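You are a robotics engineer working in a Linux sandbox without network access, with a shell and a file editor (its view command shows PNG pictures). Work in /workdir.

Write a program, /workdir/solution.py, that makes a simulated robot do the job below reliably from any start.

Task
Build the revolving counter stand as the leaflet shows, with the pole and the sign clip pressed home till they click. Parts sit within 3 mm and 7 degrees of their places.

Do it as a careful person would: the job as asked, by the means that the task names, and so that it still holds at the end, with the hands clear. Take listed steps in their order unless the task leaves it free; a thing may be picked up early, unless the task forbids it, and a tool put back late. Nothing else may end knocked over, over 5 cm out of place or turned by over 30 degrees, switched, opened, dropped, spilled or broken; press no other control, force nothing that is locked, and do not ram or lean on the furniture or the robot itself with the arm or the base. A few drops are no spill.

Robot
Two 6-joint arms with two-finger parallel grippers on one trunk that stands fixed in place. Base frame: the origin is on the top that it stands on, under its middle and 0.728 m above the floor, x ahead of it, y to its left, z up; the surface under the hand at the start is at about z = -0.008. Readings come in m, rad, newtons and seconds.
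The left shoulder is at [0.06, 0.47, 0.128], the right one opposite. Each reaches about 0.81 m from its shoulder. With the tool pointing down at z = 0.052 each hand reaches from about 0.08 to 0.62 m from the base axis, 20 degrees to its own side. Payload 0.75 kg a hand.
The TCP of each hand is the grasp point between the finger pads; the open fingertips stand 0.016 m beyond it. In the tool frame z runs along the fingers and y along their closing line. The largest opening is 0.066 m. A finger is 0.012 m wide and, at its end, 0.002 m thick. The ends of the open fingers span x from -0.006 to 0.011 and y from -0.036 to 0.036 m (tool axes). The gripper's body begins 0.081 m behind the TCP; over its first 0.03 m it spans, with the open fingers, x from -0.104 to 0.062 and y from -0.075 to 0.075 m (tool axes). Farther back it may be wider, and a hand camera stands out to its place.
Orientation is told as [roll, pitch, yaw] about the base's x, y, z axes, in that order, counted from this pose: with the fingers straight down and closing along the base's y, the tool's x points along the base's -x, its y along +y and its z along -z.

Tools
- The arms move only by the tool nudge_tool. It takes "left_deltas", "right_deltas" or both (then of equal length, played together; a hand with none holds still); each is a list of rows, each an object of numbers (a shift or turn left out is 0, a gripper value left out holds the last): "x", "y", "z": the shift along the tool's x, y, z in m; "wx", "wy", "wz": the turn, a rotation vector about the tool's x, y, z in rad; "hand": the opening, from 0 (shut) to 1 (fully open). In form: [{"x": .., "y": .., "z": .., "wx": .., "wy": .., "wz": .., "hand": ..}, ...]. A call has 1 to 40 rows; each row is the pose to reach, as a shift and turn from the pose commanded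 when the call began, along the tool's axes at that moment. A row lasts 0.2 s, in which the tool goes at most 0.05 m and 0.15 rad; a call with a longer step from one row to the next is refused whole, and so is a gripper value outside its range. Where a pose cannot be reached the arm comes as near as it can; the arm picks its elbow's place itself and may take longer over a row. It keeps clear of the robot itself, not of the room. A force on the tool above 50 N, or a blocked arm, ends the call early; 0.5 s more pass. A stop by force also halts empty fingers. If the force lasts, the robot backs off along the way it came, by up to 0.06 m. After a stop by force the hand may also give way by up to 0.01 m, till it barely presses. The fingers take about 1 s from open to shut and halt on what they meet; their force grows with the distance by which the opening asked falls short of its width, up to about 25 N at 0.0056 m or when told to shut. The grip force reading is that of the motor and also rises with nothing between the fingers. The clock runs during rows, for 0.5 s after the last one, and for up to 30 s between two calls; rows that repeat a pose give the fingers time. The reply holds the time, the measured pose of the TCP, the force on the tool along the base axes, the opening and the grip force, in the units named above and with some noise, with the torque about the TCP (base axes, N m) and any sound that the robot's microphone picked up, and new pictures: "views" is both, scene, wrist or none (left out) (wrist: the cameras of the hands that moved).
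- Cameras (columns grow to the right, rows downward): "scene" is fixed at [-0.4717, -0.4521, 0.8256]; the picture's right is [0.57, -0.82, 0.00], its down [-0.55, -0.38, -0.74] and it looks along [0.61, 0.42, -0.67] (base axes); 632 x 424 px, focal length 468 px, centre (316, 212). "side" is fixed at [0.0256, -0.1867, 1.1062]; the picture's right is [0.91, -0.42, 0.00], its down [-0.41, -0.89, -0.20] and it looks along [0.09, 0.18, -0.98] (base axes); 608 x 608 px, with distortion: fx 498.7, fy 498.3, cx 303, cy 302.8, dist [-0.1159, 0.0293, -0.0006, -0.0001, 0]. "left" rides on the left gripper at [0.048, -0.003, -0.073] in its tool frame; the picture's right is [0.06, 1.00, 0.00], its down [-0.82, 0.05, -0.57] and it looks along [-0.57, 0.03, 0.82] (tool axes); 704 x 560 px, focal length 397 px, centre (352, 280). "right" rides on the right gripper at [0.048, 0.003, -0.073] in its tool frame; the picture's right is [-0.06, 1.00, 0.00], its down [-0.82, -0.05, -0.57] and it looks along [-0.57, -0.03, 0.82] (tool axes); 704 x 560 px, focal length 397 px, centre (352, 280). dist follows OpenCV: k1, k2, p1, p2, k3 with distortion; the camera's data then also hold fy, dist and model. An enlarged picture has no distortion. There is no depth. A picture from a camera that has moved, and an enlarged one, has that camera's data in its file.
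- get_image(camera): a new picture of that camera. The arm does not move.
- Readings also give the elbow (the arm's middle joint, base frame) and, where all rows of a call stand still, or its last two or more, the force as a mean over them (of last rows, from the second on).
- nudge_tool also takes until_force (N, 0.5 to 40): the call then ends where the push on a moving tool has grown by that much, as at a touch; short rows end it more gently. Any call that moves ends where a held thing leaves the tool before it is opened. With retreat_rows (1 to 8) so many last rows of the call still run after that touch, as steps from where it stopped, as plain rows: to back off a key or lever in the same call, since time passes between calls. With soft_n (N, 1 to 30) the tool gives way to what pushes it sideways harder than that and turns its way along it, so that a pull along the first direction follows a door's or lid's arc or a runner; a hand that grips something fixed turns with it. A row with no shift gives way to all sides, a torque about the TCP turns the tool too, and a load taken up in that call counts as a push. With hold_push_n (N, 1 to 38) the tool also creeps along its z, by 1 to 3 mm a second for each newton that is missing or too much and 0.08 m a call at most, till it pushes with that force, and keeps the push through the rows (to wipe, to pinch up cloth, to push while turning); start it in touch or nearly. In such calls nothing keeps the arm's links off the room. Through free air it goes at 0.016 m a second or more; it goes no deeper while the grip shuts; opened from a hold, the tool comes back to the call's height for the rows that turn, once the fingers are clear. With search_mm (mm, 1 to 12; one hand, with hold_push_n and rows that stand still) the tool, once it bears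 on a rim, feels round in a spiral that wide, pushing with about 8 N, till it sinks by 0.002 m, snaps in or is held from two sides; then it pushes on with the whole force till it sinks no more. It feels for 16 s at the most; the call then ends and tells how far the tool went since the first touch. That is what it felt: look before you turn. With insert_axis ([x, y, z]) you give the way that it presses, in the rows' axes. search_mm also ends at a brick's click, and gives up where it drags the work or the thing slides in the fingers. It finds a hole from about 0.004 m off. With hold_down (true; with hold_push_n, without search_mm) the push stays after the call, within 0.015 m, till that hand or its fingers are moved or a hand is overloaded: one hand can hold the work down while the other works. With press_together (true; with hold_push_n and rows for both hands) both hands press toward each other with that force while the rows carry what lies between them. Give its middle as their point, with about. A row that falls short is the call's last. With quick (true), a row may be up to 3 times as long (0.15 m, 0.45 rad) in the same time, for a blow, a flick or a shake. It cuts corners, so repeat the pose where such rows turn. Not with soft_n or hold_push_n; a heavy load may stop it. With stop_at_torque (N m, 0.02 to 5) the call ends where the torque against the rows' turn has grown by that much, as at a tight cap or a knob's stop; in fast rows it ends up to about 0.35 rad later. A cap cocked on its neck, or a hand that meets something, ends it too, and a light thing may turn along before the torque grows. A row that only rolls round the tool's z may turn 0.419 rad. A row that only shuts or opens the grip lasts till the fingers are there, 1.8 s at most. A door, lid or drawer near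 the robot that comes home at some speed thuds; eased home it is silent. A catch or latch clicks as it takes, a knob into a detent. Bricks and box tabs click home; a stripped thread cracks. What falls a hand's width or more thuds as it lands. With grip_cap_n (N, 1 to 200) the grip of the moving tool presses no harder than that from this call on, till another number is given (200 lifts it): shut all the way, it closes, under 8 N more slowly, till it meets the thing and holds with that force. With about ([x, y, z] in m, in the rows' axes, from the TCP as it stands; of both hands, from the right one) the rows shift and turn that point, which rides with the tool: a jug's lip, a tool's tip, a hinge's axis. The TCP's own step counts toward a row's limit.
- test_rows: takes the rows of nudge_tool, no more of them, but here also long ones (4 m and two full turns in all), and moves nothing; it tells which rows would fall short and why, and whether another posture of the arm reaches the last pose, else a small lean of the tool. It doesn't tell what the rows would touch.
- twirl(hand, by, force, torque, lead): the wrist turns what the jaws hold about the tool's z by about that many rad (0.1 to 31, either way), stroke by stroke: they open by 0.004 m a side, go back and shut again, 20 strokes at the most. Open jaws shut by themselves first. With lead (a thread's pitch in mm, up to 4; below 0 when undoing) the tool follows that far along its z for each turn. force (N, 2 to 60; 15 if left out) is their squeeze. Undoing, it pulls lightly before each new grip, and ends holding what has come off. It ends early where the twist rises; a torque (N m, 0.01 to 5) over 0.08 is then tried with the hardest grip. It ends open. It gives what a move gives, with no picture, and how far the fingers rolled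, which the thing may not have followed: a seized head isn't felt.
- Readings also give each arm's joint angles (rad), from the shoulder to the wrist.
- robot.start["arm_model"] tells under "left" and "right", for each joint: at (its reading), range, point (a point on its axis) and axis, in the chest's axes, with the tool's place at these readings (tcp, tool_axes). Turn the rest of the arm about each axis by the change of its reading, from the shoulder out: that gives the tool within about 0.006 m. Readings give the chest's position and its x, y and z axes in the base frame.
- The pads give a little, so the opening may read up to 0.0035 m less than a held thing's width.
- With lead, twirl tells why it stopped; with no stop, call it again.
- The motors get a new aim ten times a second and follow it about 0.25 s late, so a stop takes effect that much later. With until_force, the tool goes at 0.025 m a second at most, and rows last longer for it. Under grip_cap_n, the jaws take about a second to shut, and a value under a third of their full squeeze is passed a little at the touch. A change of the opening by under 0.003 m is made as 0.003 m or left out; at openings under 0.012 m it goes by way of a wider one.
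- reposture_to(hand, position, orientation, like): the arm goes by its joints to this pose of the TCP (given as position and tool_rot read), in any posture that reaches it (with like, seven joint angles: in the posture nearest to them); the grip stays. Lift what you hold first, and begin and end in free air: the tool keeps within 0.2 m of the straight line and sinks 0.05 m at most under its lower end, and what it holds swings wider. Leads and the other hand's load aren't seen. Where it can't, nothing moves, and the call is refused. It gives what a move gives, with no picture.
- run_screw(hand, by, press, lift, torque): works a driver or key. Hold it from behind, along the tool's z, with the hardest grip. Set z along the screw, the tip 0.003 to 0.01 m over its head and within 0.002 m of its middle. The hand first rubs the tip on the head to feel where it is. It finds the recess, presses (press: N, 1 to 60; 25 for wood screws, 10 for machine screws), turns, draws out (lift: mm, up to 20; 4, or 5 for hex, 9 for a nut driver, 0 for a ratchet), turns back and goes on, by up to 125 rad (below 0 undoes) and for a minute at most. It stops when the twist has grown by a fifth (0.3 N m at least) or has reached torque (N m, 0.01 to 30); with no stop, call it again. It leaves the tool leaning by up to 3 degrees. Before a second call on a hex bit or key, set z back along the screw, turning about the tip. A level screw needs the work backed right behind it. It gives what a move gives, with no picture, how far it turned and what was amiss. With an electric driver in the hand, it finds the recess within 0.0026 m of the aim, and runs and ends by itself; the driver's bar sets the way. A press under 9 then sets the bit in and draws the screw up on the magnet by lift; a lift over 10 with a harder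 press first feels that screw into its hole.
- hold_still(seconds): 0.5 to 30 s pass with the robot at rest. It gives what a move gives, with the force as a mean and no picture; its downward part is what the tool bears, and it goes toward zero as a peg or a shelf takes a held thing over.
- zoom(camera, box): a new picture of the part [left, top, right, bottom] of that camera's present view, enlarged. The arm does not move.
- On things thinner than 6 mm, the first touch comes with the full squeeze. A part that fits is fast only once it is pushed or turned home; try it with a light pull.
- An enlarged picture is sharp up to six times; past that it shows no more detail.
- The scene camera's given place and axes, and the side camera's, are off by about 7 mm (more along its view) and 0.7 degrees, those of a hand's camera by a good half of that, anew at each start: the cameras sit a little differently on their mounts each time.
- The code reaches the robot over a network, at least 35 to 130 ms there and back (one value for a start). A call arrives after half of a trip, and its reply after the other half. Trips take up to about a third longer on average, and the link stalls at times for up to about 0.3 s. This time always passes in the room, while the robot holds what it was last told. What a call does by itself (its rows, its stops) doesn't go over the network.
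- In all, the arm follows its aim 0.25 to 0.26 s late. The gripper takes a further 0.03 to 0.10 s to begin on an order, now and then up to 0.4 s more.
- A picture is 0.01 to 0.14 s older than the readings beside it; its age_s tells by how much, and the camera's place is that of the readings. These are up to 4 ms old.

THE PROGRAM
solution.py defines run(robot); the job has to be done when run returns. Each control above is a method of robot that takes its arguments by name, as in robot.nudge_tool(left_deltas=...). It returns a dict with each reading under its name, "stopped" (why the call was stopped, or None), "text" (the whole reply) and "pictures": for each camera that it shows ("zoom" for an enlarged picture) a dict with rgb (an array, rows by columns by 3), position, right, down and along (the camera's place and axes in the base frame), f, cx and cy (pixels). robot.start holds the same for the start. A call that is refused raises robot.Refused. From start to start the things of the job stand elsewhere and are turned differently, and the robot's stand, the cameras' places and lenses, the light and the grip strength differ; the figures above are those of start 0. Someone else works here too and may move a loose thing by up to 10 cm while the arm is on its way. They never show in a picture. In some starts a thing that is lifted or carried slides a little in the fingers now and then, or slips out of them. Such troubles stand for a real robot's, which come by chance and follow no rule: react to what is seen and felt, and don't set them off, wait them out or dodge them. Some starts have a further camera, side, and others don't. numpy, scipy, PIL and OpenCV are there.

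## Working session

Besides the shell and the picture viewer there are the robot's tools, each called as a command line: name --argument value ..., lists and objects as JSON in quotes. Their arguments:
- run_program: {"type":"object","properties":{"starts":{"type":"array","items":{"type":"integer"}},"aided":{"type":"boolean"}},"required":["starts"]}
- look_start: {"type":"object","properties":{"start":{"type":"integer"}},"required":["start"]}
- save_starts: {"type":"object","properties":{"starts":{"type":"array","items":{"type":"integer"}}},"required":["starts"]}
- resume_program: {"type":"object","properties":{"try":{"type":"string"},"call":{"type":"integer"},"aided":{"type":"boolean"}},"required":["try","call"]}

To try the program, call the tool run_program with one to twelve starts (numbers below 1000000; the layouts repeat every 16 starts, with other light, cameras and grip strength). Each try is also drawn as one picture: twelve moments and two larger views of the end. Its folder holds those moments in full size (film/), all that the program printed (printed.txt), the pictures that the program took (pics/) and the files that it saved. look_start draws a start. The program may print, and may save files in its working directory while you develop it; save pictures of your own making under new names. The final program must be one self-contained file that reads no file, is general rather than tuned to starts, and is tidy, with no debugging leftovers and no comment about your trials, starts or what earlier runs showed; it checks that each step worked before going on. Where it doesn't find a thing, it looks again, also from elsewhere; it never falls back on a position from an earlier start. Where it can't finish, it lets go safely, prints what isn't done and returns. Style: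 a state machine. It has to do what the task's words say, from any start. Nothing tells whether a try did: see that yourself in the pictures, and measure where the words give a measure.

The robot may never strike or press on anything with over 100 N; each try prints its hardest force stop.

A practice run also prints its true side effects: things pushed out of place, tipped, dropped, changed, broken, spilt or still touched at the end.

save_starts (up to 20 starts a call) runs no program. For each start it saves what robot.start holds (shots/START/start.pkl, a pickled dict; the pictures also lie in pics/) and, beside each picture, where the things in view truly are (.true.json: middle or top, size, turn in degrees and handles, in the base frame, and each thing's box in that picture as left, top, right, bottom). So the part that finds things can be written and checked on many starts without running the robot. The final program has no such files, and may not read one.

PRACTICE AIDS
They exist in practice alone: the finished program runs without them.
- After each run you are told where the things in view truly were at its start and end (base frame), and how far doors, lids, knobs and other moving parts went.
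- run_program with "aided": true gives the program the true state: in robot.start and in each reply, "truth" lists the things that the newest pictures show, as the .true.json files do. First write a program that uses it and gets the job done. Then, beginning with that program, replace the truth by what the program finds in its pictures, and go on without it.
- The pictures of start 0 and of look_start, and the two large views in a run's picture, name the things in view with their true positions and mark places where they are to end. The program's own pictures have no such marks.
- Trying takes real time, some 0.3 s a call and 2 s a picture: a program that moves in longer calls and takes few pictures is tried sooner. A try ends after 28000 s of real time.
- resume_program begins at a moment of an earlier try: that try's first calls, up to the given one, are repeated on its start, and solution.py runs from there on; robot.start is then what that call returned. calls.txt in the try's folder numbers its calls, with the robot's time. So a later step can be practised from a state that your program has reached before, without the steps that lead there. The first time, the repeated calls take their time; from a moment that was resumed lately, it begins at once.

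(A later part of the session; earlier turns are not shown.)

```bash
cd /workdir/dev; cat /tmp/bench_all.txt | cut -c1-330; cat lg.sh; bash lg.sh 034_start114 98 175 | cut -c1-190
```

```text
OLD gain [1. 1. 1.] [hits,never,once,FP] {'foot': [67, 0, 0, 0], 'hook': [132, 0, 1, 0], 'sign clip': [72, 0, 0, 0], 'sign card': [17, 0, 8, 0], 'hub': [19, 0, 6, 0], 'bearing ring': [27, 0, 1, 0], "pole's block": [27, 0, 1, 0]} 195s
OLD 
gain [1. 1. 1.] [hits,never,once,FP] {'foot': [67, 0, 0, 0], 'hook': [131, 0, 3, 0], 'sign clip': [72, 0, 0, 0], 'sign card': [17, 0, 8, 0], 'hub': [19, 0, 6, 0], 'bearing ring': [29, 0, 1, 0], "pole's block": [27, 0, 1, 0]} 247s

OLD gain [1.06 0.96 1.06] [hits,never,once,FP] {'foot': [65, 0, 0, 0], 'hook': [118, 2, 6, 0], 'sign clip': [70, 0, 0, 0], 'sign card': [17, 0, 8, 0], 'hub': [20, 0, 5, 0], 'bearing ring': [22, 2, 2, 0], "pole's block": [27, 0, 1, 0]} 552s
OLD MISS start73 bearing ring; MISS start75 hook; MISS start75 hook; MISS start79 bearing ring
gain [1.06 0.96 1.06] [hits,never,once,FP] {'foot': [67, 0, 0, 0], 'hook': [132, 0, 2, 0], 'sign clip': [70, 0, 0, 0], 'sign card': [16, 1, 7, 0], 'hub': [20, 0, 5, 0], 'bearing ring': [26, 1, 1, 0], "pole's block": [27, 0, 1, 0]} 636s
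MISS start69 sign card; MISS start80 bearing ring
OLD gain [1.1 1.  0.9] [hits,never,once,FP] {'foot': [67, 0, 0, 0], 'hook': [120, 2, 3, 0], 'sign clip': [72, 0, 0, 0], 'sign card': [17, 1, 6, 0], 'hub': [19, 0, 6, 0], 'bearing ring': [20, 4, 0, 0], "pole's block": [27, 0, 0, 0]} 290s
OLD MISS start69 sign card; MISS start73 bearing ring; MISS start75 hook; MISS start75 hook; MISS start75 bearing ring; MISS start79 bearing ring; MISS start80 bearing ring
gain [1.1 1.  0.9] [hits,never,once,FP] {'foot': [67, 0, 0, 0], 'hook': [131, 0, 1, 0], 'sign clip': [72, 0, 0, 0], 'sign card': [17, 1, 6, 0], 'hub': [19, 0, 6, 0], 'bearing ring': [25, 1, 1, 0], "pole's block": [27, 0, 0, 0]} 340s
MISS start69 sign card; MISS start80 bearing ring
OLD gain [0.9 1.  1.1] [hits,never,once,FP] {'foot': [66, 0, 0, 0], 'hook': [124, 2, 2, 0], 'sign clip': [74, 0, 0, 0], 'sign card': [15, 1, 8, 0], 'hub': [15, 2, 5, 0], 'bearing ring': [20, 4, 1, 0], "pole's block": [22, 3, 0, 0]} 226s
OLD MISS start69 sign card; MISS start72 hub; MISS start72 pole's block; MISS start73 bearing ring; MISS start73 hub; MISS start75 hook; MISS start75 hook; MISS start75 pole's block; MISS start75 bearing ring; MISS start77 pole's block; MISS start79 bearing ring; MISS start80 bearing ring
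gain [0.9 1.  1.1] [hits,never,once,FP] {'foot': [67, 0, 0, 0], 'hook': [131, 0, 2, 0], 'sign clip': [74, 0, 0, 0], 'sign card': [15, 1, 8, 0], 'hub': [15, 2, 5, 0], 'bearing ring': [26, 1, 1, 0], "pole's block": [22, 3, 0, 0]} 275s
MISS start69 sign card; MISS start72 hub; MISS start72 pole's block; MISS start73 hub; MISS start75 pole's block; MISS start77 pole's block; MISS start80 bearing ring
OLD gain [0.75 0.75 0.75] [hits,never,once,FP] {'foot': [67, 0, 0, 0], 'hook': [133, 0, 0, 0], 'sign clip': [73, 0, 0, 0], 'sign card': [16, 1, 7, 0], 'hub': [19, 0, 6, 0], 'bearing ring': [27, 0, 1, 0], "pole's block": [27, 0, 1, 0]} 220s
OLD MISS start69 sign card
gain [0.75 0.75 0.75] [hits,never,once,FP] {'foot': [67, 0, 0, 0], 'hook': [132, 0, 2, 0], 'sign clip': [73, 0, 0, 0], 'sign card': [16, 1, 7, 0], 'hub': [19, 0, 6, 0], 'bearing ring': [29, 0, 1, 0], "pole's block": [27, 0, 1, 0]} 268s
MISS start69 sign card
# lg.sh RUN FROMCALL [TOCALL]
f=/workdir/runs/$1/log.txt
awk -v a=$2 -v b=${3:-99999} '{ if (match($0,/^\[ *[0-9]+\]/)) {n=substr($0,2,RLENGTH-2)+0; if (n>=a && n<=b) print} else if ($0 ~ /Setback|Error|line [0-9]+, in/ ) print }' $f | sed 's/  */ /g; s/\[ /[/g; s/ \]/]/g; s/surprise/sur/; s/share //' | cut -c1-150
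[98] nudge to [1. 0.1 -0.9] [-0. -0.3 0.7] h 4.5 F [2. -7. 6.]
[99] nudge to [0.6 -0.2 -0.4] [0.1 -0.3 0.9] h 0.9 F [2. -10. 8.]
[100] v031 l bearing ring 0.74 n 55 sur 0.2 moved [-0. 0. 0.] [-0. 0. 0.] off [4.4 -3. -1.]
[100] == release bearing ring
[102] fingers 51.0 -> 50.9
[103] glide miss [-0.4 -0.7 -1.4] [-0. -0.1 -0.1] F [0.7 -0.6 -8.2]
[103] == check bearing ring
[105] v032 l pole 0.78 n 78 sur 0.5 moved [0.2 -0.4 -0.3] [0. 0. -0.] off [5.4 -3. -1.]
[105] v033 r pole 0.82 n 84 sur 1.0 moved [-0.2 -0.5 -0.1] [0. 0. -0.] off [5.8 -3.3 -0.9]
[105] v033 r bearing ring 0.83 n 68 sur 1.0 moved [-0.5 -0.3 -0.5] [-0. 0.4 0.] off [5.2 -3.3 -1.]
[105] == choose_hand hub
[106] == approach hub
[108] v034 l hub 0.92 n 232 sur 2.3 moved [3.1 0. -1.4] [0.1 0.2 0.4] off [5.5 1.5 -0.8]
[108] == grasp hub
[109] glide miss [0.7 0.7 0.6] [0.2 -0.3 -0.1] F [-1.6 -1.7 6.3]
[110] v035 l hub 0.88 n 182 sur 2.0 moved [0.4 0.4 -0.8] [-0.1 0. 0.1] off [4.9 1.5 -0.]
[111] glide miss [0.5 0.5 0.6] [0.1 -0.3 0.1] F [-2.8 -1.2 6.6]
[111] settle 0 from [0.5 0.5 0.6] to [0.5 0.5 0.6] [0.1 -0.3 0.1]
[112] fingers 0.0 -> 20.8
[112] == lift hub
[113] glide miss [0.8 -0.2 0.6] [-0.1 -0.1 -0.3] F [2. -0.6 -9.6]
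[114] v036 l hub 0.84 n 135 sur 1.3 moved [0.3 0.2 -0.4] [-0.4 0.3 -0.3] off [5. 0.3 0.6]
[114] == carry hub
[115] STOPPED stopped in row 7 (left hand): the held thing left the tool; the commanded pose is now the measured one
[115] PRINT Setback: the left arm was stopped in row 7 (left hand): the held thing left the tool; the commanded pose is now the measured one
[115] == recover hub
[116] fingers 0.0 -> 0.0
[116] == find hub
[119] v037 l foot 0.79 n 187 sur 2.0 moved [2.3 3.4 0.9] [-0. 0.1 -0.2] off [5.1 -0.5 -0.1]
[119] v037 l pole's block 0.87 n 147 sur 1.9 moved [-1.8 1. -1.] [-0.4 -0.2 1.5] off [87.5 170.4 -15.3]
[119] v037 l hub 0.83 n 142 sur 1.4 moved [-0.4 -0. -0.1] [-2.2 -0.1 9.2] off [73.4 -41.8 -49.6]
[119] == choose_hand hub
[119] == approach hub
[121] v038 l hub 0.75 n 230 sur 2.5 moved [0.9 -2.9 -0.7] [0.2 0.1 0.1] off [72. -42.6 -49.6]
[121] == grasp hub
[122] glide miss [-0.1 0.9 -1.5] [-0. -0.2 -0.2] F [-2.8 -0.8 7.7]
[123] v039 l hub 0.72 n 180 sur 1.5 moved [0.7 -0.1 -0.3] [-0. 0.1 0.] off [71.5 -42.2 -49.3]
[124] glide miss [-0. 0.6 -0.] [-0.1 -0.3 0.] F [-3.2 -1.4 6.8]
[124] settle 0 from [-0. 0.6 -0.] to [-0. 0.6 -0.] [-0.1 -0.3 0.]
[125] fingers 0.0 -> 21.0
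[125] == lift hub
[126] glide miss [0.6 0.5 0.7] [-0.3 -0.1 0.5] F [-0.1 -2.3 -10.9]
[127] v040 l hub 0.75 n 138 sur 1.4 moved [0.6 -0. -0.1] [-0.1 0.6 0.3] off [3.3 0.2 -0.2]
[127] == carry hub
[129] v041 l hub 0.76 n 141 sur 1.7 moved [1.6 -0. 0.9] [0.1 3.3 -0.1] off [5. -0.5 -2.1]
[129] TRIAL hub 1 of 3 [0.75 0.76 0.76] max 0.76
[133] v042 l bearing ring 0.96 n 60 sur 0.7 moved [0.1 0.4 0.] [-0. 0.3 -0.] off [3.6 0.2 -0.9]
[133] v043 r bearing ring 0.91 n 74 sur 1.7 moved [3.8 -2.3 -1.3] [0.5 -0. -0.2] off [3.1 -0.6 -1.]
[133] v042 l pole 0.90 n 40 sur 0.2 moved [-0. 0. 0.] [-0. 0. 0.] off [3.6 -0.6 -0.6]
[133] v043 r pole 0.80 n 82 sur 0.8 moved [-0.1 0.6 0.1] [-0.1 -0. 0.1] off [3.7 -0.7 -0.5]
[133] v042 l hub 0.74 n 142 sur 0.5 moved [0.1 -0. -0.] [0. 0.2 -0.1] off [4.5 -1.2 -1.9]
[133] v043 r hub 0.72 n 255 sur 2.5 moved [-1.1 -1.1 -1.] [-0.3 -0.1 -0.1] off [5.3 -1.1 -0.7]
[134] glide miss [1.1 -0.9 1.2] [-0.3 0.1 0.] F [6.2 -13.9 8.4]
[134] == enter hub
[136] v044 l bearing ring 0.86 n 52 sur 0.7 moved [-0.1 -0.2 -0.3] [0. -0. 0.] off [3.9 -1.4 -0.8]
[136] v045 r bearing ring 0.94 n 71 sur 1.3 moved [0. 0.4 -0.1] [0. 0. -0.] off [3.6 -1.7 -0.8]
[136] v044 l pole 0.82 n 27 sur 0.2 moved [-0. -0.1 0.] [0. 0. -0.] off [4.1 -1.7 -0.3]
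[136] v045 r pole 0.80 n 53 sur 0.3 moved [-0.1 0.1 -0.] [-0. -0. 0.] off [4.1 -1.7 -0.2]
[136] v044 l hub 0.74 n 143 sur 0.3 moved [-0. -0. 0.1] [0. 0. -0.] off [5.5 -1.7 -0.9]
[136] v045 r hub 0.69 n 259 sur 1.1 moved [0.2 0.2 -0.1] [-0.1 0. -0.2] off [5.8 -1.7 -1.]
[138] settle 2 from [0.7 -0.8 -3.5] to [0.9 -0.1 1.7] [-0.3 -0.1 -0.4]
[139] nudge to [0.3 -0.3 0.6] [-0.4 -0.1 -0.2] h 66.8 F [4. -7. 5.]
[140] nudge to [-0.3 -0.4 0.3] [-0.5 0.3 0.] h 62.5 F [8. -12. 8.]
[141] nudge to [0.2 -0.2 -0.5] [-0.1 -0.1 0.1] h 59.0 F [7. -14. 7.]
[141] == lower hub
[142] glide miss [-0.4 -0. -0.8] [-0.2 0.2 -0.1] F [6.6 -12.2 6.1]
[143] glide miss [0. 0.4 -0.7] [-0. 0. 0.4] F [7.1 -13.1 5.7]
[144] glide miss [-0. -0.4 0.8] [-0.2 0.2 0.4] F [2.8 -7.9 5.9]
[145] nudge to [0. -0.1 -0.3] [-0. -0.2 -0.1] h 13.9 F [3. -8. 6.]
[146] nudge to [0.6 -1. -0.8] [-0.2 -0.1 0.3] h 10.7 F [4. -6. 5.]
[147] nudge to [0. -0.8 -0.] [-0.3 0.1 0.7] h 6.7 F [1. -0. 5.]
[148] nudge to [0.8 -0.3 -0.5] [-0.3 -0.1 0.3] h 3.3 F [4. -6. 6.]
[149] nudge to [0.7 0.2 -0.7] [0. -0.2 -0.] h 0.4 F [4. -9. 10.]
[150] v046 l hub 0.81 n 96 sur 0.3 moved [-0. -0. 0.] [0. 0. 0.] off [4.4 -1.7 -1.1]
[150] == release hub
[152] fingers 37.4 -> 37.0
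[153] glide miss [-0.4 -0.6 2.] [-0.3 0.1 -0.6] F [-0.4 -1.5 -7.5]
[153] == check hub
[155] v047 l pole 0.90 n 62 sur 0.6 moved [0.4 -0.7 -0.1] [0.1 0. -0.] off [4.4 -1.2 -0.2]
[155] v048 r pole 0.83 n 68 sur 0.5 moved [-0.3 0.4 0.3] [-0. 0. 0.] off [4.1 -1.3 -0.2]
[155] v047 l hub 0.72 n 146 sur 1.3 moved [-0.7 0.3 0.3] [0. 0.6 -0.4] off [4.8 -1. -1.3]
[155] v048 r hub 0.68 n 261 sur 1.0 moved [0. 0.3 -0.7] [-0.3 -0.5 -0.4] off [4.9 -1. -1.]
[155] == choose_hand hook
[156] == approach hook
[158] v049 r hook 0.92 n 81 sur 3.3 moved [-1.2 -4.7 -3.3] [0.3 -0. 0.] off [2. 2.6 -1.1]
[158] == grasp hook
[159] glide miss [0.9 0.6 -0.5] [-0.3 0.1 -0.1] F [3.1 3.1 6.]
[160] v050 r hook 0.95 n 71 sur 1.4 moved [0.3 0.3 -1.1] [-0. 0.2 0.1] off [2.8 2.9 -0.3]
[161] glide miss [0.6 -0.4 -0.4] [-0.3 0. -0.2] F [2.6 2.1 6.8]
[161] settle 0 from [0.6 -0.4 -0.4] to [0.6 -0.4 -0.4] [-0.3 0. -0.2]
[162] fingers 0.0 -> 17.4
[162] == lift hook
[163] glide miss [-0.7 -0.2 0.9] [-0.1 0.2 0.3] F [-0.2 -1.8 -11.]
[164] v051 r hook 0.86 n 78 sur 1.0 moved [0.4 -0. -0.3] [-0. 0.2 0.3] off [4. 3.4 1.1]
[164] == carry hook
[166] v052 r hook 0.83 n 76 sur 0.6 moved [0. -0. 0.1] [0. 0.3 0.1] off [5.4 3.1 0.2]
[169] v053 r hub 0.75 n 140 sur 2.9 moved [-1.8 0.8 1.7] [0.1 -0. 0.2] off [4.8 0.3 -1.3]
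[169] v054 l hub 0.69 n 244 sur 1.1 moved [-1. 0.4 -0.9] [0.2 -0.4 0.2] off [4.8 0.2 -1.2]
[169] v053 r hook 0.88 n 77 sur 0.3 moved [0.2 0. -0.2] [-0. 0.1 0.1] off [5.4 1.2 0.7]
[169] v054 l hook 0.86 n 116 sur 3.8 moved [-1. -1.1 0.4] [-1.3 1.5 0.7] off [4.6 0.6 0.3]
[169] TRIAL hook 1 of 3 [0.87 0.87 0.87] max 0.87
[170] glide miss [1.3 0.1 1.5] [0. -0.1 -0.2] F [0. 2.9 7.8]
[170] == enter hook
[172] v055 r hub 0.74 n 156 sur 1.5 moved [-0.4 -0.3 0.3] [0. 0.1 -0.1] off [4.3 0.9 -0.7]
[172] v056 l hub 0.71 n 247 sur 0.6 moved [0. 0.1 -0.] [0.1 -0.1 -0.] off [4.3 0.8 -0.7]
[172] v055 r hook 0.85 n 78 sur 1.3 moved [-0. -0. -0.] [0. 0.4 0.1] off [4. 0.5 0.4]
[172] v056 l hook 0.89 n 109 sur 1.6 moved [-0.2 -0.2 0.2] [0. 0. -0.] off [3.9 0.3 0.3]
[174] settle 2 from [1.6 0.7 -3.5] to [0. 0.3 0.8] [0.2 -0.1 0.3]
[175] nudge to [-0.3 -1.4 -2.5] [-0.2 -0.1 0.3] h 19.0 F [3. 15. 14.]
```

```bash
cd /workdir/dev; R=../runs/034_start114; python3 mont.py m.png 3 0.7 $R/v034.jpg $R/v035.jpg $R/v037.jpg $R/c121.png $R/v039.jpg $R/v056.jpg; grep -n "def hub_shape" -A32 src/s20_parts.py; ls ../start0 ../start0/pics; grep -n "^HUB\b\|^HUB =" -A3 src/*.py
```

```text
45:def hub_shape():
46-    shape, pocket = Shape(), Shape()
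47-    shape.circle(7.45, HUB_HEIGHT, UP, IN, 0, RED, 24)
48-    shape.prism((0, 0, 0), (0, 0, HUB_HEIGHT), 15)
49-    pocket.box((12, -10.4, 0), (28.5, 10.4, HUB_HEIGHT), 0.75, RED, skip=[(0, -1)])
50-    pocket.mouth((16.8, -7.43), (25.55, 7.43), HUB_HEIGHT, 0.75, RED)
51-    for k in range(4):
52-        shape.join(pocket, upright((0, 0, 0), k * np.pi / 2))
53-    return shape
54-
55-
56-def hook_shape():
57-    shape, cap = Shape(), Shape()
58-    bend, tip = np.array([79, 0, 9.4]), np.array([90.2, 0, 19.4])
59-    shape.box((-7.05, -9, 0), (7.05, 9, 18), 1.5, DARK)
60-    shape.box((-3.95, -6.95, -TANG), (3.95, 6.95, 0), 0.9, DARK, skip=[(2, 1)])
61-    shape.rod((8, 0, 9.4), bend - 2 * EX, 2.22, WHITE, 3)
62-    shape.rod(bend + 2 * unit(tip - bend), tip, 2.22, WHITE, 1.5)
63-    cap.circle(2.22, 0, UP, OUT, 0, WHITE, 12)
64-    return shape.join(cap, frame(turn_onto(EZ, tip - bend), tip * MM))
65-
66-
67-def clip_shape():
68-    shape = Shape()
69-    shape.circle(12.42, 20.3, UP, OUT, 1.5, RED)
70-    shape.circle(12.42, 0, DOWN, OUT, 0, RED)
71-    shape.circle(8.3, 0, DOWN, (-1, -1), 0, RED)
72-    shape.rod((0, 0, 0), (0, 0, 20.3), 12.42, RED)
73-    shape.box((-22, -5.5, 19.6), (22, 5.5, CLIP_TOP), 0.8, RED, skip=[(2, 1)])
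74-    shape.solids.pop()
75-    shape.block((-22, -5.5, 19.6), (22, 5.5, SLOT_FLOOR), 0.45)
76-    for low, high in ((1.52, 5.5), (-5.5, -1.52)):
77-        cheek = Shape()
../start0:
pics

../start0/pics:
000_left.json
000_left.png
000_right.json
000_right.png
000_scene.json
000_scene.png
000_side.json
000_side.png
src/s20_parts.py:145:HUB = Kind("hub", hub_shape(), RED, (0, 0, 18), np.pi / 2,
src/s20_parts.py-146-           [((0, 0, 13), (25, 7, 9), 4), ((0, 0, 13), (7, 25, 9), 4)])
src/s20_parts.py-147-HOOK = Kind("hook", hook_shape(), WHITE, (49, 0, 10), 2 * np.pi,
src/s20_parts.py-148-            [((0, 0, 0), (3, 5, 14), 4), ((43, 0, 9.4), (36, 0, 0), 3), ((85, 0, 15), (3, 0, 3), 4)])
```

View /workdir/dev/m.png

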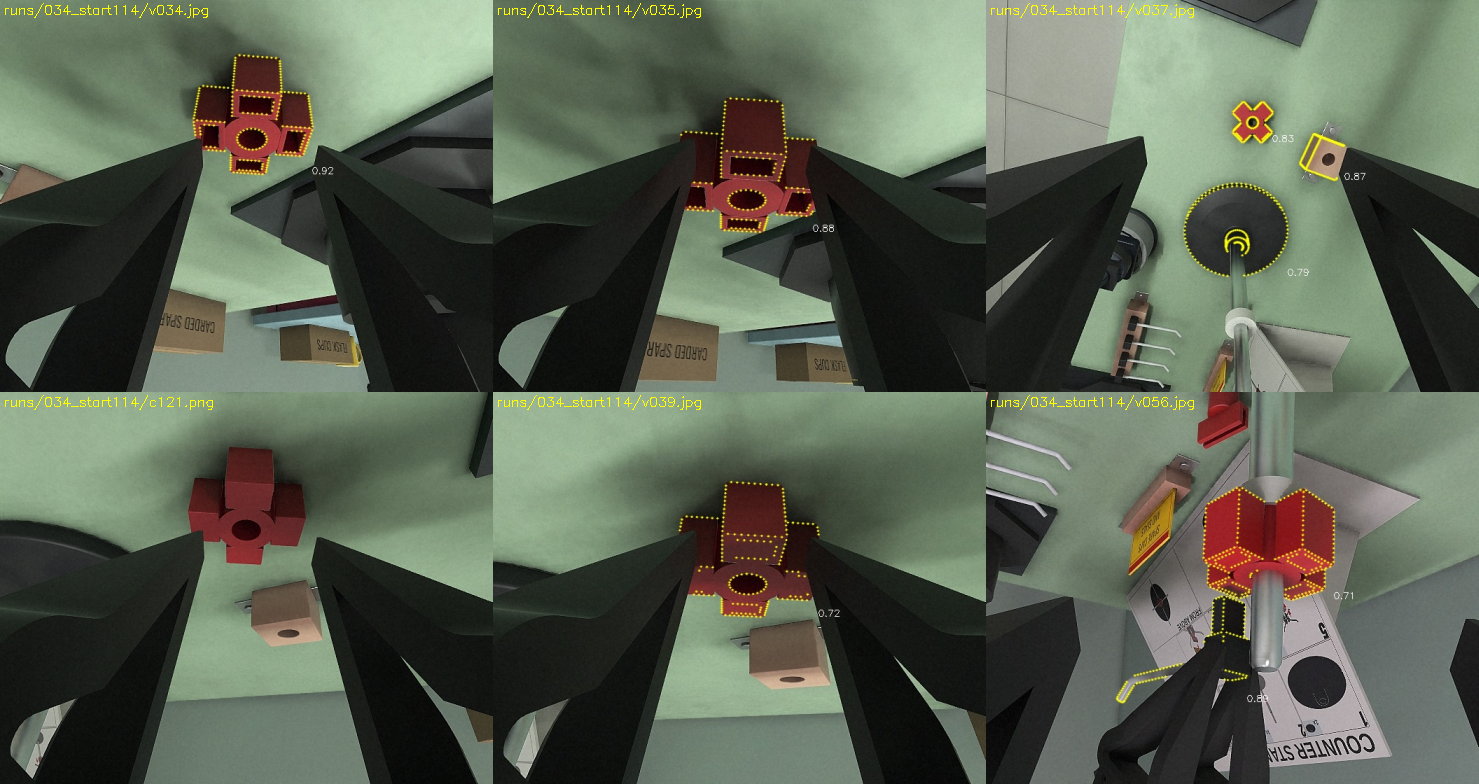

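```bash
cd /workdir/runs; ls | wc -l; ls | cut -c1-3 | uniq -c | awk '{printf "%s:%s ",$2,$1}'; echo; grep -l "left the tool" */printed.txt */log.txt 2>/dev/null | cut -d/ -f1 | sort -u | while read d; do echo $d $(grep -h -B3 "STOPPED.*left the tool" $d/log.txt 2>/dev/null | grep -E "==|STOPPED" | cut -c1-45 | tr '\n' ' '); done; cat ../dev/sl.py; cd ../dev; for r in 024 025 026 030 034; do python3 sl.py $r; done 2>&1 | cut -c1-170 | head -50
```

```text
138
002:1 003:1 004:1 005:1 006:1 007:1 008:1 009:1 010:1 011:2 012:7 013:1 014:1 015:1 016:1 017:8 018:1 019:8 020:8 021:1 022:4 023:8 024:12 025:12 026:12 027:6 028:6 029:12 030:3 031:1 032:1 033:1 034:12 
024_start45 [328] STOPPED stopped in row 1 (right hand):
027_start83 [118] == recover hub [118] == lift hub [118] == carry hub [119] STOPPED stopped in row 1 (left hand): t
034_start114 [114] == carry hub [115] STOPPED stopped in row 7 (left hand): t
"""sl.py RUN: big in-hand moves, entry attempts per part, pushes"""
import sys,glob,re,numpy as np
for d in sorted(sum((glob.glob(f'/workdir/runs/{a}*') for a in sys.argv[1:]),[])):
    st=None; out=[]; n=0; push=0
    for l in open(d+'/log.txt'):
        m=re.match(r'\[ *(\d+)\] == (\w+) (.*)',l)
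        if m:
            if st=='enter' and n>1: out.append('%s x%d@%s'%(part,n,m[1]))
            if st=='press': out.append('P%d'%push)
            st,part,n=m[2],(m[3].split() or [''])[-1],0; continue
        if 'settle' in l: n+=1
        m=re.search(r'nudge (\d+) to',l)
        if m: push=int(m[1])
        m=re.match(r'\[ *(\d+)\].* [lr] (.*?) +share.*moved \[(.*?)\] \[(.*?)\]',l)
        if m and st in('lift','carry','enter','lower') and m[2].split()[-1]==part:
            t,r=np.array(m[3].split(),float),np.array(m[4].split(),float)
            if (np.linalg.norm(t)>5 and part!='pole') or abs(t[2])>5 or np.linalg.norm(r)>5: out.append('SLIDE %s %s@%s %s %d'%(part,st,m[1],t.round().astype(int),np.linalg.norm(r)))
    print(d.split('/')[-1],'; '.join(out))
024_start45 SLIDE clip lift@304 [-16  -1  12] 1; P32
024_start48 P20
024_start49 P20; P20
024_start50 P14; P20
024_start51 SLIDE card lift@339 [-4  0  3] 0; SLIDE card carry@344 [7 0 2] 0; SLIDE card carry@344 [-1 -7  7] 0
024_start52 P8; P20
024_start53 SLIDE card carry@337 [ 0 -4  4] 4
024_start54 P20
024_start55 
024_start56 SLIDE pole lift@34 [ 0 -2 20] 0; P14; SLIDE hook carry@190 [0 0 0] 6
024_start58 hook x2@289; SLIDE clip lift@307 [-8  0  5] 1
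024_start59 P26; SLIDE card carry@335 [11 -1  2] 6; SLIDE card carry@335 [ 0 -6  4] 0
025_start39 P8; P14
025_start41 P20; SLIDE hook lift@165 [2 0 6] 7; P20; SLIDE card lift@403 [-5  0  3] 0; SLIDE card carry@408 [10  0 -1] 4; SLIDE card carry@408 [-2 -7  5] 1
025_start57 P14
025_start60 P26; P32; card x2@430
025_start61 P20
025_start62 P14; P20
025_start63 P20; P14
025_start64 P20
025_start65 P14; P20
025_start66 P20; SLIDE card carry@334 [6 0 0] 2
025_start67 SLIDE card carry@346 [6 0 3] 3
025_start68 SLIDE pole lift@34 [ 1  0 29] 0; P20; card x3@366
026_start69 P26
026_start70 P14; P20; SLIDE card carry@335 [-1 -5  4] 1
026_start71 P14; P14
026_start72 P26; P20
026_start73 P26; P8; SLIDE card carry@370 [9 0 1] 4; SLIDE card carry@370 [-2 -6  4] 1
026_start74 P20; P14
026_start75 SLIDE card carry@344 [7 0 1] 1; SLIDE card carry@344 [-2 -6  3] 1
026_start76 SLIDE hook carry@153 [ 0 -1  1] 5
026_start77 P26; P20
026_start78 SLIDE hub lift@115 [2 0 3] 6; P20
026_start79 P20; SLIDE clip carry@284 [5 0 1] 2; P20; SLIDE card carry@325 [13  0  0] 8; SLIDE card carry@325 [-1 -6  8] 5
026_start80 P14; SLIDE card carry@349 [6 0 2] 0; SLIDE card carry@349 [-1 -9  5] 2
030_start104 P20; SLIDE hub lift@114 [8 0 8] 9
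030_start106 P20
030_start111 P14
034_start112 P32; SLIDE hub carry@114 [11  1 14] 30
034_start113 SLIDE card carry@321 [5 0 0] 2
034_start114 hook x10@259; hook x10@366; hook x10@480; hook x10@586; hook x10@693; hook x10@831; hook x10@938; hook x10@1052; hook x10@1160; hook x10@1271
034_start115 P20
034_start116 P8; SLIDE hook carry@165 [-1 -1  1] 5; SLIDE card carry@351 [12  0  1] 7; SLIDE card carry@351 [ 0 -7  6] 3
034_start117 P14
034_start118 P26; P20; SLIDE card carry@356 [6 0 1] 2; SLIDE card carry@356 [ 0 -4  5] 3
034_start119 P20; SLIDE card carry@340 [6 0 1] 4; SLIDE card carry@340 [-2 -4  4] 4
034_start120 P20; P20
034_start121 P14
034_start122 P20
```

```bash
cd /workdir/dev; cat src/s00_head.py | sed -n 1,109p; cat src/s20_parts.py | sed -n '1,44p;78,152p'; cat src/s60_plan.py; sed -n '62,92p' src/s65_scene.py
```

```text
"""Build the revolving counter stand: pole, bearing ring, hub, four hooks, sign clip and sign card."""

from collections import namedtuple
from itertools import product

import cv2
import numpy as np
from scipy.spatial.transform import Rotation

MM = 0.001
DEG = np.pi / 180
EX, EY, EZ = np.eye(3)
TOOL_DOWN = np.diag([-1.0, 1.0, -1.0])


# ---------------------------------------------------------------- geometry

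def unit(v):
    return v / (np.linalg.norm(v, axis=-1, keepdims=True) + 1e-12)


def rot(vector):
    return cv2.Rodrigues(np.asarray(vector, float))[0]


def rotvec(matrix):
    return Rotation.from_matrix(matrix).as_rotvec()


def frame(rotation=None, position=(0, 0, 0)):
    pose = np.eye(4)
    if rotation is not None:
        pose[:3, :3] = rotation
    pose[:3, 3] = position
    return pose


def upright(position, yaw=0.0):
    return frame(rot(EZ * yaw), position)


def inv(pose):
    return frame(pose[:3, :3].T, -pose[:3, :3].T @ pose[:3, 3])


def apply(pose, points):
    return np.asarray(points) @ pose[:3, :3].T + pose[:3, 3]


def shifted(pose, shift):
    return frame(pose[:3, :3], pose[:3, 3] + shift)


def stepped(pose, step):
    """The pose shifted by step[:3] and turned about its own origin by step[3:], both in the parent's axes."""
    return frame(rot(step[3:6]) @ pose[:3, :3], pose[:3, 3] + step[:3])


def gap(pose, origin):
    """The step that takes origin to pose."""
    return np.r_[pose[:3, 3] - origin[:3, 3], rotvec(pose[:3, :3] @ origin[:3, :3].T)]


def wrap(angle, period=2 * np.pi):
    return (angle + period / 2) % period - period / 2


def heading(vector):
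    return float(np.arctan2(vector[1], vector[0]))


def flat(angle):
    return np.array([np.cos(angle), np.sin(angle), 0.0])


def angle_between(a, b):
    return float(np.arctan2(np.linalg.norm(np.cross(a, b)), np.dot(a, b)))


def turn_onto(a, b):
    """The smallest rotation that takes direction a to direction b."""
    return rot(unit(np.cross(a, b)) * angle_between(a, b))


def tool_axes(azimuth, tilt):
    """Fingers closing level, pointing down and leaning by tilt toward the azimuth."""
    return rot(EZ * azimuth) @ rot(-EY * tilt) @ TOOL_DOWN


def spread(shift, turn):
    """A covariance of a step from its standard deviations in millimetres and degrees."""
    return np.diag(np.r_[np.ones(3) * shift * MM, np.ones(3) * turn * DEG] ** 2)


def turned_spread(cov, rotation):
    both = np.kron(np.eye(2), rotation)
    return both @ cov @ both.T


def carried_spread(cov, offset):
    """The covariance of the step at an offset from the point that it is given for."""
    lever = np.eye(6)
    lever[:3, 3:] = np.cross(np.eye(3), offset).T
    return lever @ cov @ lever.T


def gauge(axes, shift, turn):
    """The matrix that measures a step in units of tolerances, given in millimetres and degrees along the axes."""
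    return np.kron(np.eye(2), axes.T) / np.r_[np.ones(3) * shift * MM, np.ones(3) * turn * DEG][:, None]


# ---------------------------------------------------------------- the parts, in millimetres at nominal size

UP, DOWN, OUT, IN = (0, 1), (0, -1), (1, 0), (-1, 0)
BOSS_TOP, SPIGOT, SHOULDER, POLE_TOP = 50.0, 32.0, 170.0, 250.0
RING_HEIGHT, HUB_HEIGHT, POCKET, TANG = 12.0, 26.0, 21.2, 17.8
CLIP_BORE, SLOT_FLOOR, CLIP_TOP = 16.0, 22.4, 37.2
CARD_HEIGHT, STRIPE = 66.0, 58.0


def foot_shape():
    shape = Shape()
    shape.circle(85, 11, (0.2, 1), OUT, 2, DARK, 72)
    shape.circle(85, 0, DOWN, OUT, 0, DARK, 72)
    shape.prism((0, 0, 0), (0, 0, 11), 85)
    shape.circle(8.6, BOSS_TOP, UP, IN, 0, PLAIN, 48)
    shape.circle(17.2, BOSS_TOP, UP, OUT, 1.2, PLAIN, 36, 0.6)
    shape.circle(17.3, 28, OUT, (0.3, 1), 0, PLAIN, 36, 0.4)
    shape.rod((0, 0, 28), (0, 0, BOSS_TOP), 17.2, PLAIN)
    return shape


def pole_shape():
    shape = Shape()
    shape.rod((0, 0, 2.5), (0, 0, SPIGOT), 8, METAL)
    shape.rod((0, 0, SPIGOT), (0, 0, SHOULDER), 10, PLAIN, 5, 0.5)
    shape.rod((0, 0, SHOULDER), (0, 0, POLE_TOP - 2.5), 7, PLAIN, 3, 0.7)
    shape.circle(8, 2.2, (1, -0.8), OUT, 0, METAL, 36)
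    shape.circle(10, SPIGOT, DOWN, OUT, 0, METAL, 36, 0.5)
    shape.circle(10, SHOULDER, UP, OUT, 0, PLAIN, 36)
    shape.circle(5.2, POLE_TOP, UP, (1, 0.6), 0, PLAIN, 36)
    return shape


def ring_shape():
    shape = Shape()
    shape.circle(16, RING_HEIGHT, UP, OUT, 0, WHITE)
    shape.circle(16, 0, DOWN, OUT, 0, WHITE)
    shape.circle(7.45, RING_HEIGHT, UP, IN, 0, WHITE, 24)
    shape.rod((0, 0, 0), (0, 0, RING_HEIGHT), 16, WHITE)
    return shape


        cheek.box((-22, low, SLOT_FLOOR), (22, high, CLIP_TOP), 0.8, RED, skip=[(2, -1)])
        cheek.samples = cheek.samples[(np.abs(cheek.samples[:, 5]) < 0.5) | (np.abs(cheek.samples[:, 1]) < 3.5 * MM)]
        shape.join(cheek)
    return shape


def card_shape():
    shape = Shape()
    shape.box((-55, -1.26, 0), (55, 1.26, CARD_HEIGHT), 0.1, YELLOW, 3)
    shape.samples[shape.samples[:, 2] > STRIPE * MM, 14] = PLAIN
    for side in (-1, 1):
        shape.edge((-53, side * 1.26, STRIPE), (53, side * 1.26, STRIPE), EY * side, EY * side, 0, PLAIN, 3)
        for z, face in ((0, -EZ), (CARD_HEIGHT, EZ)):
            shape.edge((side * 55, -0.6, z), (side * 55, 0.6, z), EX * side, face, 0, YELLOW, 0.4, 0.7)
    return shape


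def block_shape():
    shape = Shape()
    shape.box((-24, -24, 0), (24, 24, 35), 0.8, WOOD)
    return shape


def finger_shape(opening):
    """The edges of both fingers that the hand's own camera sees against the room, and the fingers' bulk."""
    shape = Shape()
    for side in (-1, 1):
        inner = opening / MM / 2 + 0.15

        def corner(near, outer, back):
            return np.array([8.38 + 0.205 * back if near else -1.52 - 0.352 * back,
                             side * (inner + (1.84 + 0.425 * back if outer else 0.095 * back)), 16 - back])

        faces = np.array([[0, -side, -0.095], [0, side, 0.425], [1, 0, 0.205], [-1, 0, 0.352], [0, 0, 1]])
        inward, outward, near, far, _ = unit(faces)
        shape.edge(corner(1, 1, 0.5), corner(1, 1, 30), near, outward, 0, DARK, 1)
        shape.edge(corner(0, 0, 0.5), corner(0, 0, 40), far, inward, 0, DARK, 1.5)
        shape.edge(corner(0, 0, 0), corner(1, 0, 0), EZ, inward, 0, DARK, 0.7)
        shape.screens.append((faces, (np.sum(faces * [corner(0, 0, 0), corner(0, 1, 0), corner(1, 0, 0),
                                                      corner(0, 0, 0), corner(0, 0, 0)], 1) + 0.8) * MM))
        carrier = Shape()
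        carrier.block((-25, min(side * (inner + 9), side * (inner + 75)), -90),
                      (19, max(side * (inner + 9), side * (inner + 75)), -38))
        carrier.block((-104, min(0, side * 75), -200), (62, max(0, side * 75), -84))
        shape.screens += carrier.solids
    return shape


class Kind:
    """What is known of one sort of thing.

    paint, mark: the colour to look for, and the point in the middle of that colour
    period: the turn about its z after which it looks the same, 0 for any turn
    bulk: rounded boxes that enclose it, as (centre, half sizes, radius)
    """

    def __init__(self, name, shape, paint, mark, period, bulk):
        self.name, self.shape, self.paint, self.mark, self.period = name, shape, paint, np.array(mark) * MM, period
        self.bulk = [(np.array(centre) * MM, np.array(half) * MM, radius * MM) for centre, half, radius in bulk]
        self.size = np.linalg.norm(np.ptp(shape.samples[:, :3], axis=0))


FOOT = Kind("foot", foot_shape(), DARK, (0, 0, 18), 0,
            [((0, 0, 0), (72, 30, 0), 14), ((0, 0, 0), (30, 72, 0), 14), ((0, 0, 0), (55, 55, 0), 14),
             ((0, 0, 12), (25, 25, 0), 14), ((0, 0, 30), (0, 0, 8), 19)])
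POLE = Kind("pole", pole_shape(), PLAIN, (0, 0, 125), 0, [((0, 0, 125), (0, 0, 116), 10)])
RING = Kind("bearing ring", ring_shape(), WHITE, (0, 0, 9), 0, [((0, 0, 6), (9, 9, 0), 7)])
HUB = Kind("hub", hub_shape(), RED, (0, 0, 18), np.pi / 2,
           [((0, 0, 13), (25, 7, 9), 4), ((0, 0, 13), (7, 25, 9), 4)])
HOOK = Kind("hook", hook_shape(), WHITE, (49, 0, 10), 2 * np.pi,
            [((0, 0, 0), (3, 5, 14), 4), ((43, 0, 9.4), (36, 0, 0), 3), ((85, 0, 15), (3, 0, 3), 4)])
CLIP = Kind("sign clip", clip_shape(), RED, (0, 0, 24), np.pi,
            [((0, 0, 10), (5, 5, 3), 8), ((0, 0, 28), (18, 1, 5), 5)])
CARD = Kind("sign card", card_shape(), YELLOW, (0, 0, 36), np.pi, [((0, 0, 33), (53, 0, 31), 3)])
BLOCK = Kind("pole's block", block_shape(), WOOD, (0, 0, 27), np.pi / 2, [((0, 0, 17), (23, 23, 17), 2)])


# ---------------------------------------------------------------- keeping clear

def lump(pose, centre, half, radius):
    """A rounded box as an obstacle."""
    return pose[:3, :3], apply(pose, centre), np.array(half, float), radius


def bar(a, b, radius):
    a, b = np.array(a, float), np.array(b, float)
    return lump(frame(turn_onto(EZ, b - a), (a + b) / 2), (0, 0, 0), EZ * np.linalg.norm(b - a) / 2, radius)


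def hand_balls(opening):
    """Balls (x, y, z, radius) that enclose the gripper in the tool's frame."""
    balls = [(0, 0, -200, 42), (0, 0, -165, 38), (0, 0, -130, 38), (-78, 0, -108, 33), (-42, 0, -115, 33),
             (51, 0, -80, 14), (32, 0, -100, 24), (0, 50, -100, 28), (0, -50, -100, 28)]
    balls += [(x, y, -90, 15) for x, y in product((-9, 9), (-66, 66))]
    for back, radius in ((76, 24), (50, 17), (30, 12), (15, 8), (4, 5)):
        balls += [(3.4 - 0.07 * back, side * (opening / MM / 2 + 1 + 0.26 * back), 16 - back, radius)
                  for side in (-1, 1)]
    return np.array(balls) * MM


def load_balls(kind, local, scale):
    """Balls that enclose a held thing, in the tool's frame."""
    balls = []
    for centre, half, radius in kind.bulk:
        spans = [np.linspace(-h, h, 1 + int(np.ceil(2 * h / 0.024))) if h > 0.004 else [0] for h in half]
        points = centre + np.stack(np.meshgrid(*spans), -1).reshape(-1, 3)
        balls.append(np.c_[apply(local, points * scale), np.full(len(points), radius + 0.002)])
    return np.vstack(balls)


def arm_balls(chain, postures, balls):
    """The centres of the balls of the arm's links and of the given ones on the tool, and all their radii."""
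    axes, elbow, wrist, tcp = chain.links(postures)
    links = [elbow + (wrist - elbow) * share for share in (0, 0.2, 0.4, 0.6, 0.8)]
    centres = np.concatenate([np.stack(links, -2), tcp[..., None, :] + balls[:, :3] @ np.swapaxes(axes[5], -1, -2)], -2)
    return centres, np.r_[0.05, 0.04, 0.035, 0.04, 0.04, balls[:, 3]]


class Space:
    """The room as one arm has to keep clear of it, with given balls on its tool."""

    def __init__(self, chain, balls, obstacles, floor):
        self.chain, self.balls, self.obstacles, self.floor = chain, balls, obstacles, floor

    def clearance(self, postures):
        centres, radii = arm_balls(self.chain, np.asarray(postures), self.balls)
        least = centres[..., 2] - self.floor
        for axes, centre, half, radius in self.obstacles:
            beyond = np.maximum(np.abs((centres - centre) @ axes) - half, 0)
            least = np.minimum(least, np.sqrt(np.einsum("...i,...i", beyond, beyond)) - radius)
        return (least - radii).min(-1)

    def route(self, start, goal, random, margin=0.025):
        """Postures to pass on a clear way to the goal: the shortest of many tried, with up to two corners."""
        ends = np.clip(self.clearance([start, goal]) - 0.003, None, margin)
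        weights = np.array([0.4, 0.4, 0.35, 0.1, 0.15, 0.05])

        def shortfall(routes, samples):
            shares = np.linspace(0, 1, samples)[:, None]
            postures = routes[:, :-1, None] * (1 - shares) + routes[:, 1:, None] * shares
            needed = np.minimum(ends[0] + 0.25 * np.linalg.norm((postures - start) * weights, axis=-1),
                                ends[1] + 0.25 * np.linalg.norm((postures - goal) * weights, axis=-1))
            return (np.minimum(needed, margin) - self.clearance(postures)).max((1, 2))

        for shares, width in (([], 0), ([0.5], 0.2), ([0.25, 0.75], 0.2), ([0.15, 0.85], 0.35), ([0.1, 0.9], 0.6)):
            count = 400 if shares else 1
            corners = (start + np.outer(shares, goal - start)
                       + random.standard_normal((count, len(shares), 6)) * width * [0.8, 1, 1, 0.5, 0.8, 0.5])
            corners = np.clip(corners, np.maximum(self.chain.low + 0.08, [-9, -9, 0.6, -9, -9, -9]),
                              self.chain.high - 0.08)
            routes = np.concatenate([np.tile(start, (count, 1, 1)), corners, np.tile(goal, (count, 1, 1))], 1)
            routes = routes[np.argsort(np.linalg.norm(np.diff(routes, axis=1) * weights, axis=2).sum(1))]
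            for batch in np.array_split(routes, 1 + count // 50):
                for route in batch[shortfall(batch, 7) < 0]:
                    if shortfall(route[None], 60)[0] < 0:
                        return route[1:]
        raise Setback("no clear way was found")

    def space(self, arm, opening, skip=(), sink=0.0, coming=()):
        """What the arm and its load must avoid, with coming postures of the other arm; sink lowers the table."""
        obstacles, scale = MAST + self.leaflet, self.belief.scale
        for each in self.arms:
            obstacles += [lump(upright(each.chain.shoulder), *part) for part in ARM_BASE]
        other = self.other(arm)
        for posture in (other.posture, *coming):
            (_, elbow, wrist, _), tool = other.chain.links(posture), other.chain.pose(posture)
            obstacles += [bar(other.chain.shoulder, elbow, 0.05), bar(elbow, wrist, 0.045),
                          lump(tool, (0, 0, -0.16), (0, 0, 0.04), 0.045),
                          lump(tool, (-0.021, 0, -0.105), (0.07, 0.06, 0.012), 0.016),
                          lump(tool, (0, 0, -0.036), (0.008, other.opening / 2 + 0.012, 0.04), 0.014)]
        for thing in self.things:
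            if thing not in skip and thing.parent is not arm:
                obstacles += [lump(thing.pose, centre * scale, half * scale, radius)
                              for centre, half, radius in thing.kind.bulk]
        for owner, pose in self.holders.items():
            if owner not in skip:
                low, high = np.array(HOLDERS[owner.kind]) * MM * scale
                obstacles.append(lump(pose, (low + high) / 2, (high - low) / 2, 0.0))
        balls = hand_balls(opening)
        if arm.held and arm.held not in skip:
            balls = np.vstack([balls, load_balls(arm.held.kind, arm.held.local, scale)])
        return Space(arm.chain, balls, obstacles, self.table.pose[2, 3] - sink if self.leaflet else UNSEEN_HEIGHT)

    def hands(self, camera):
        """The grippers as solids in the camera's frame."""
        return [solid for arm in self.arms
                for solid in moved_solids(finger_shape(arm.opening).screens, inv(camera.pose) @ arm.pose)]
```

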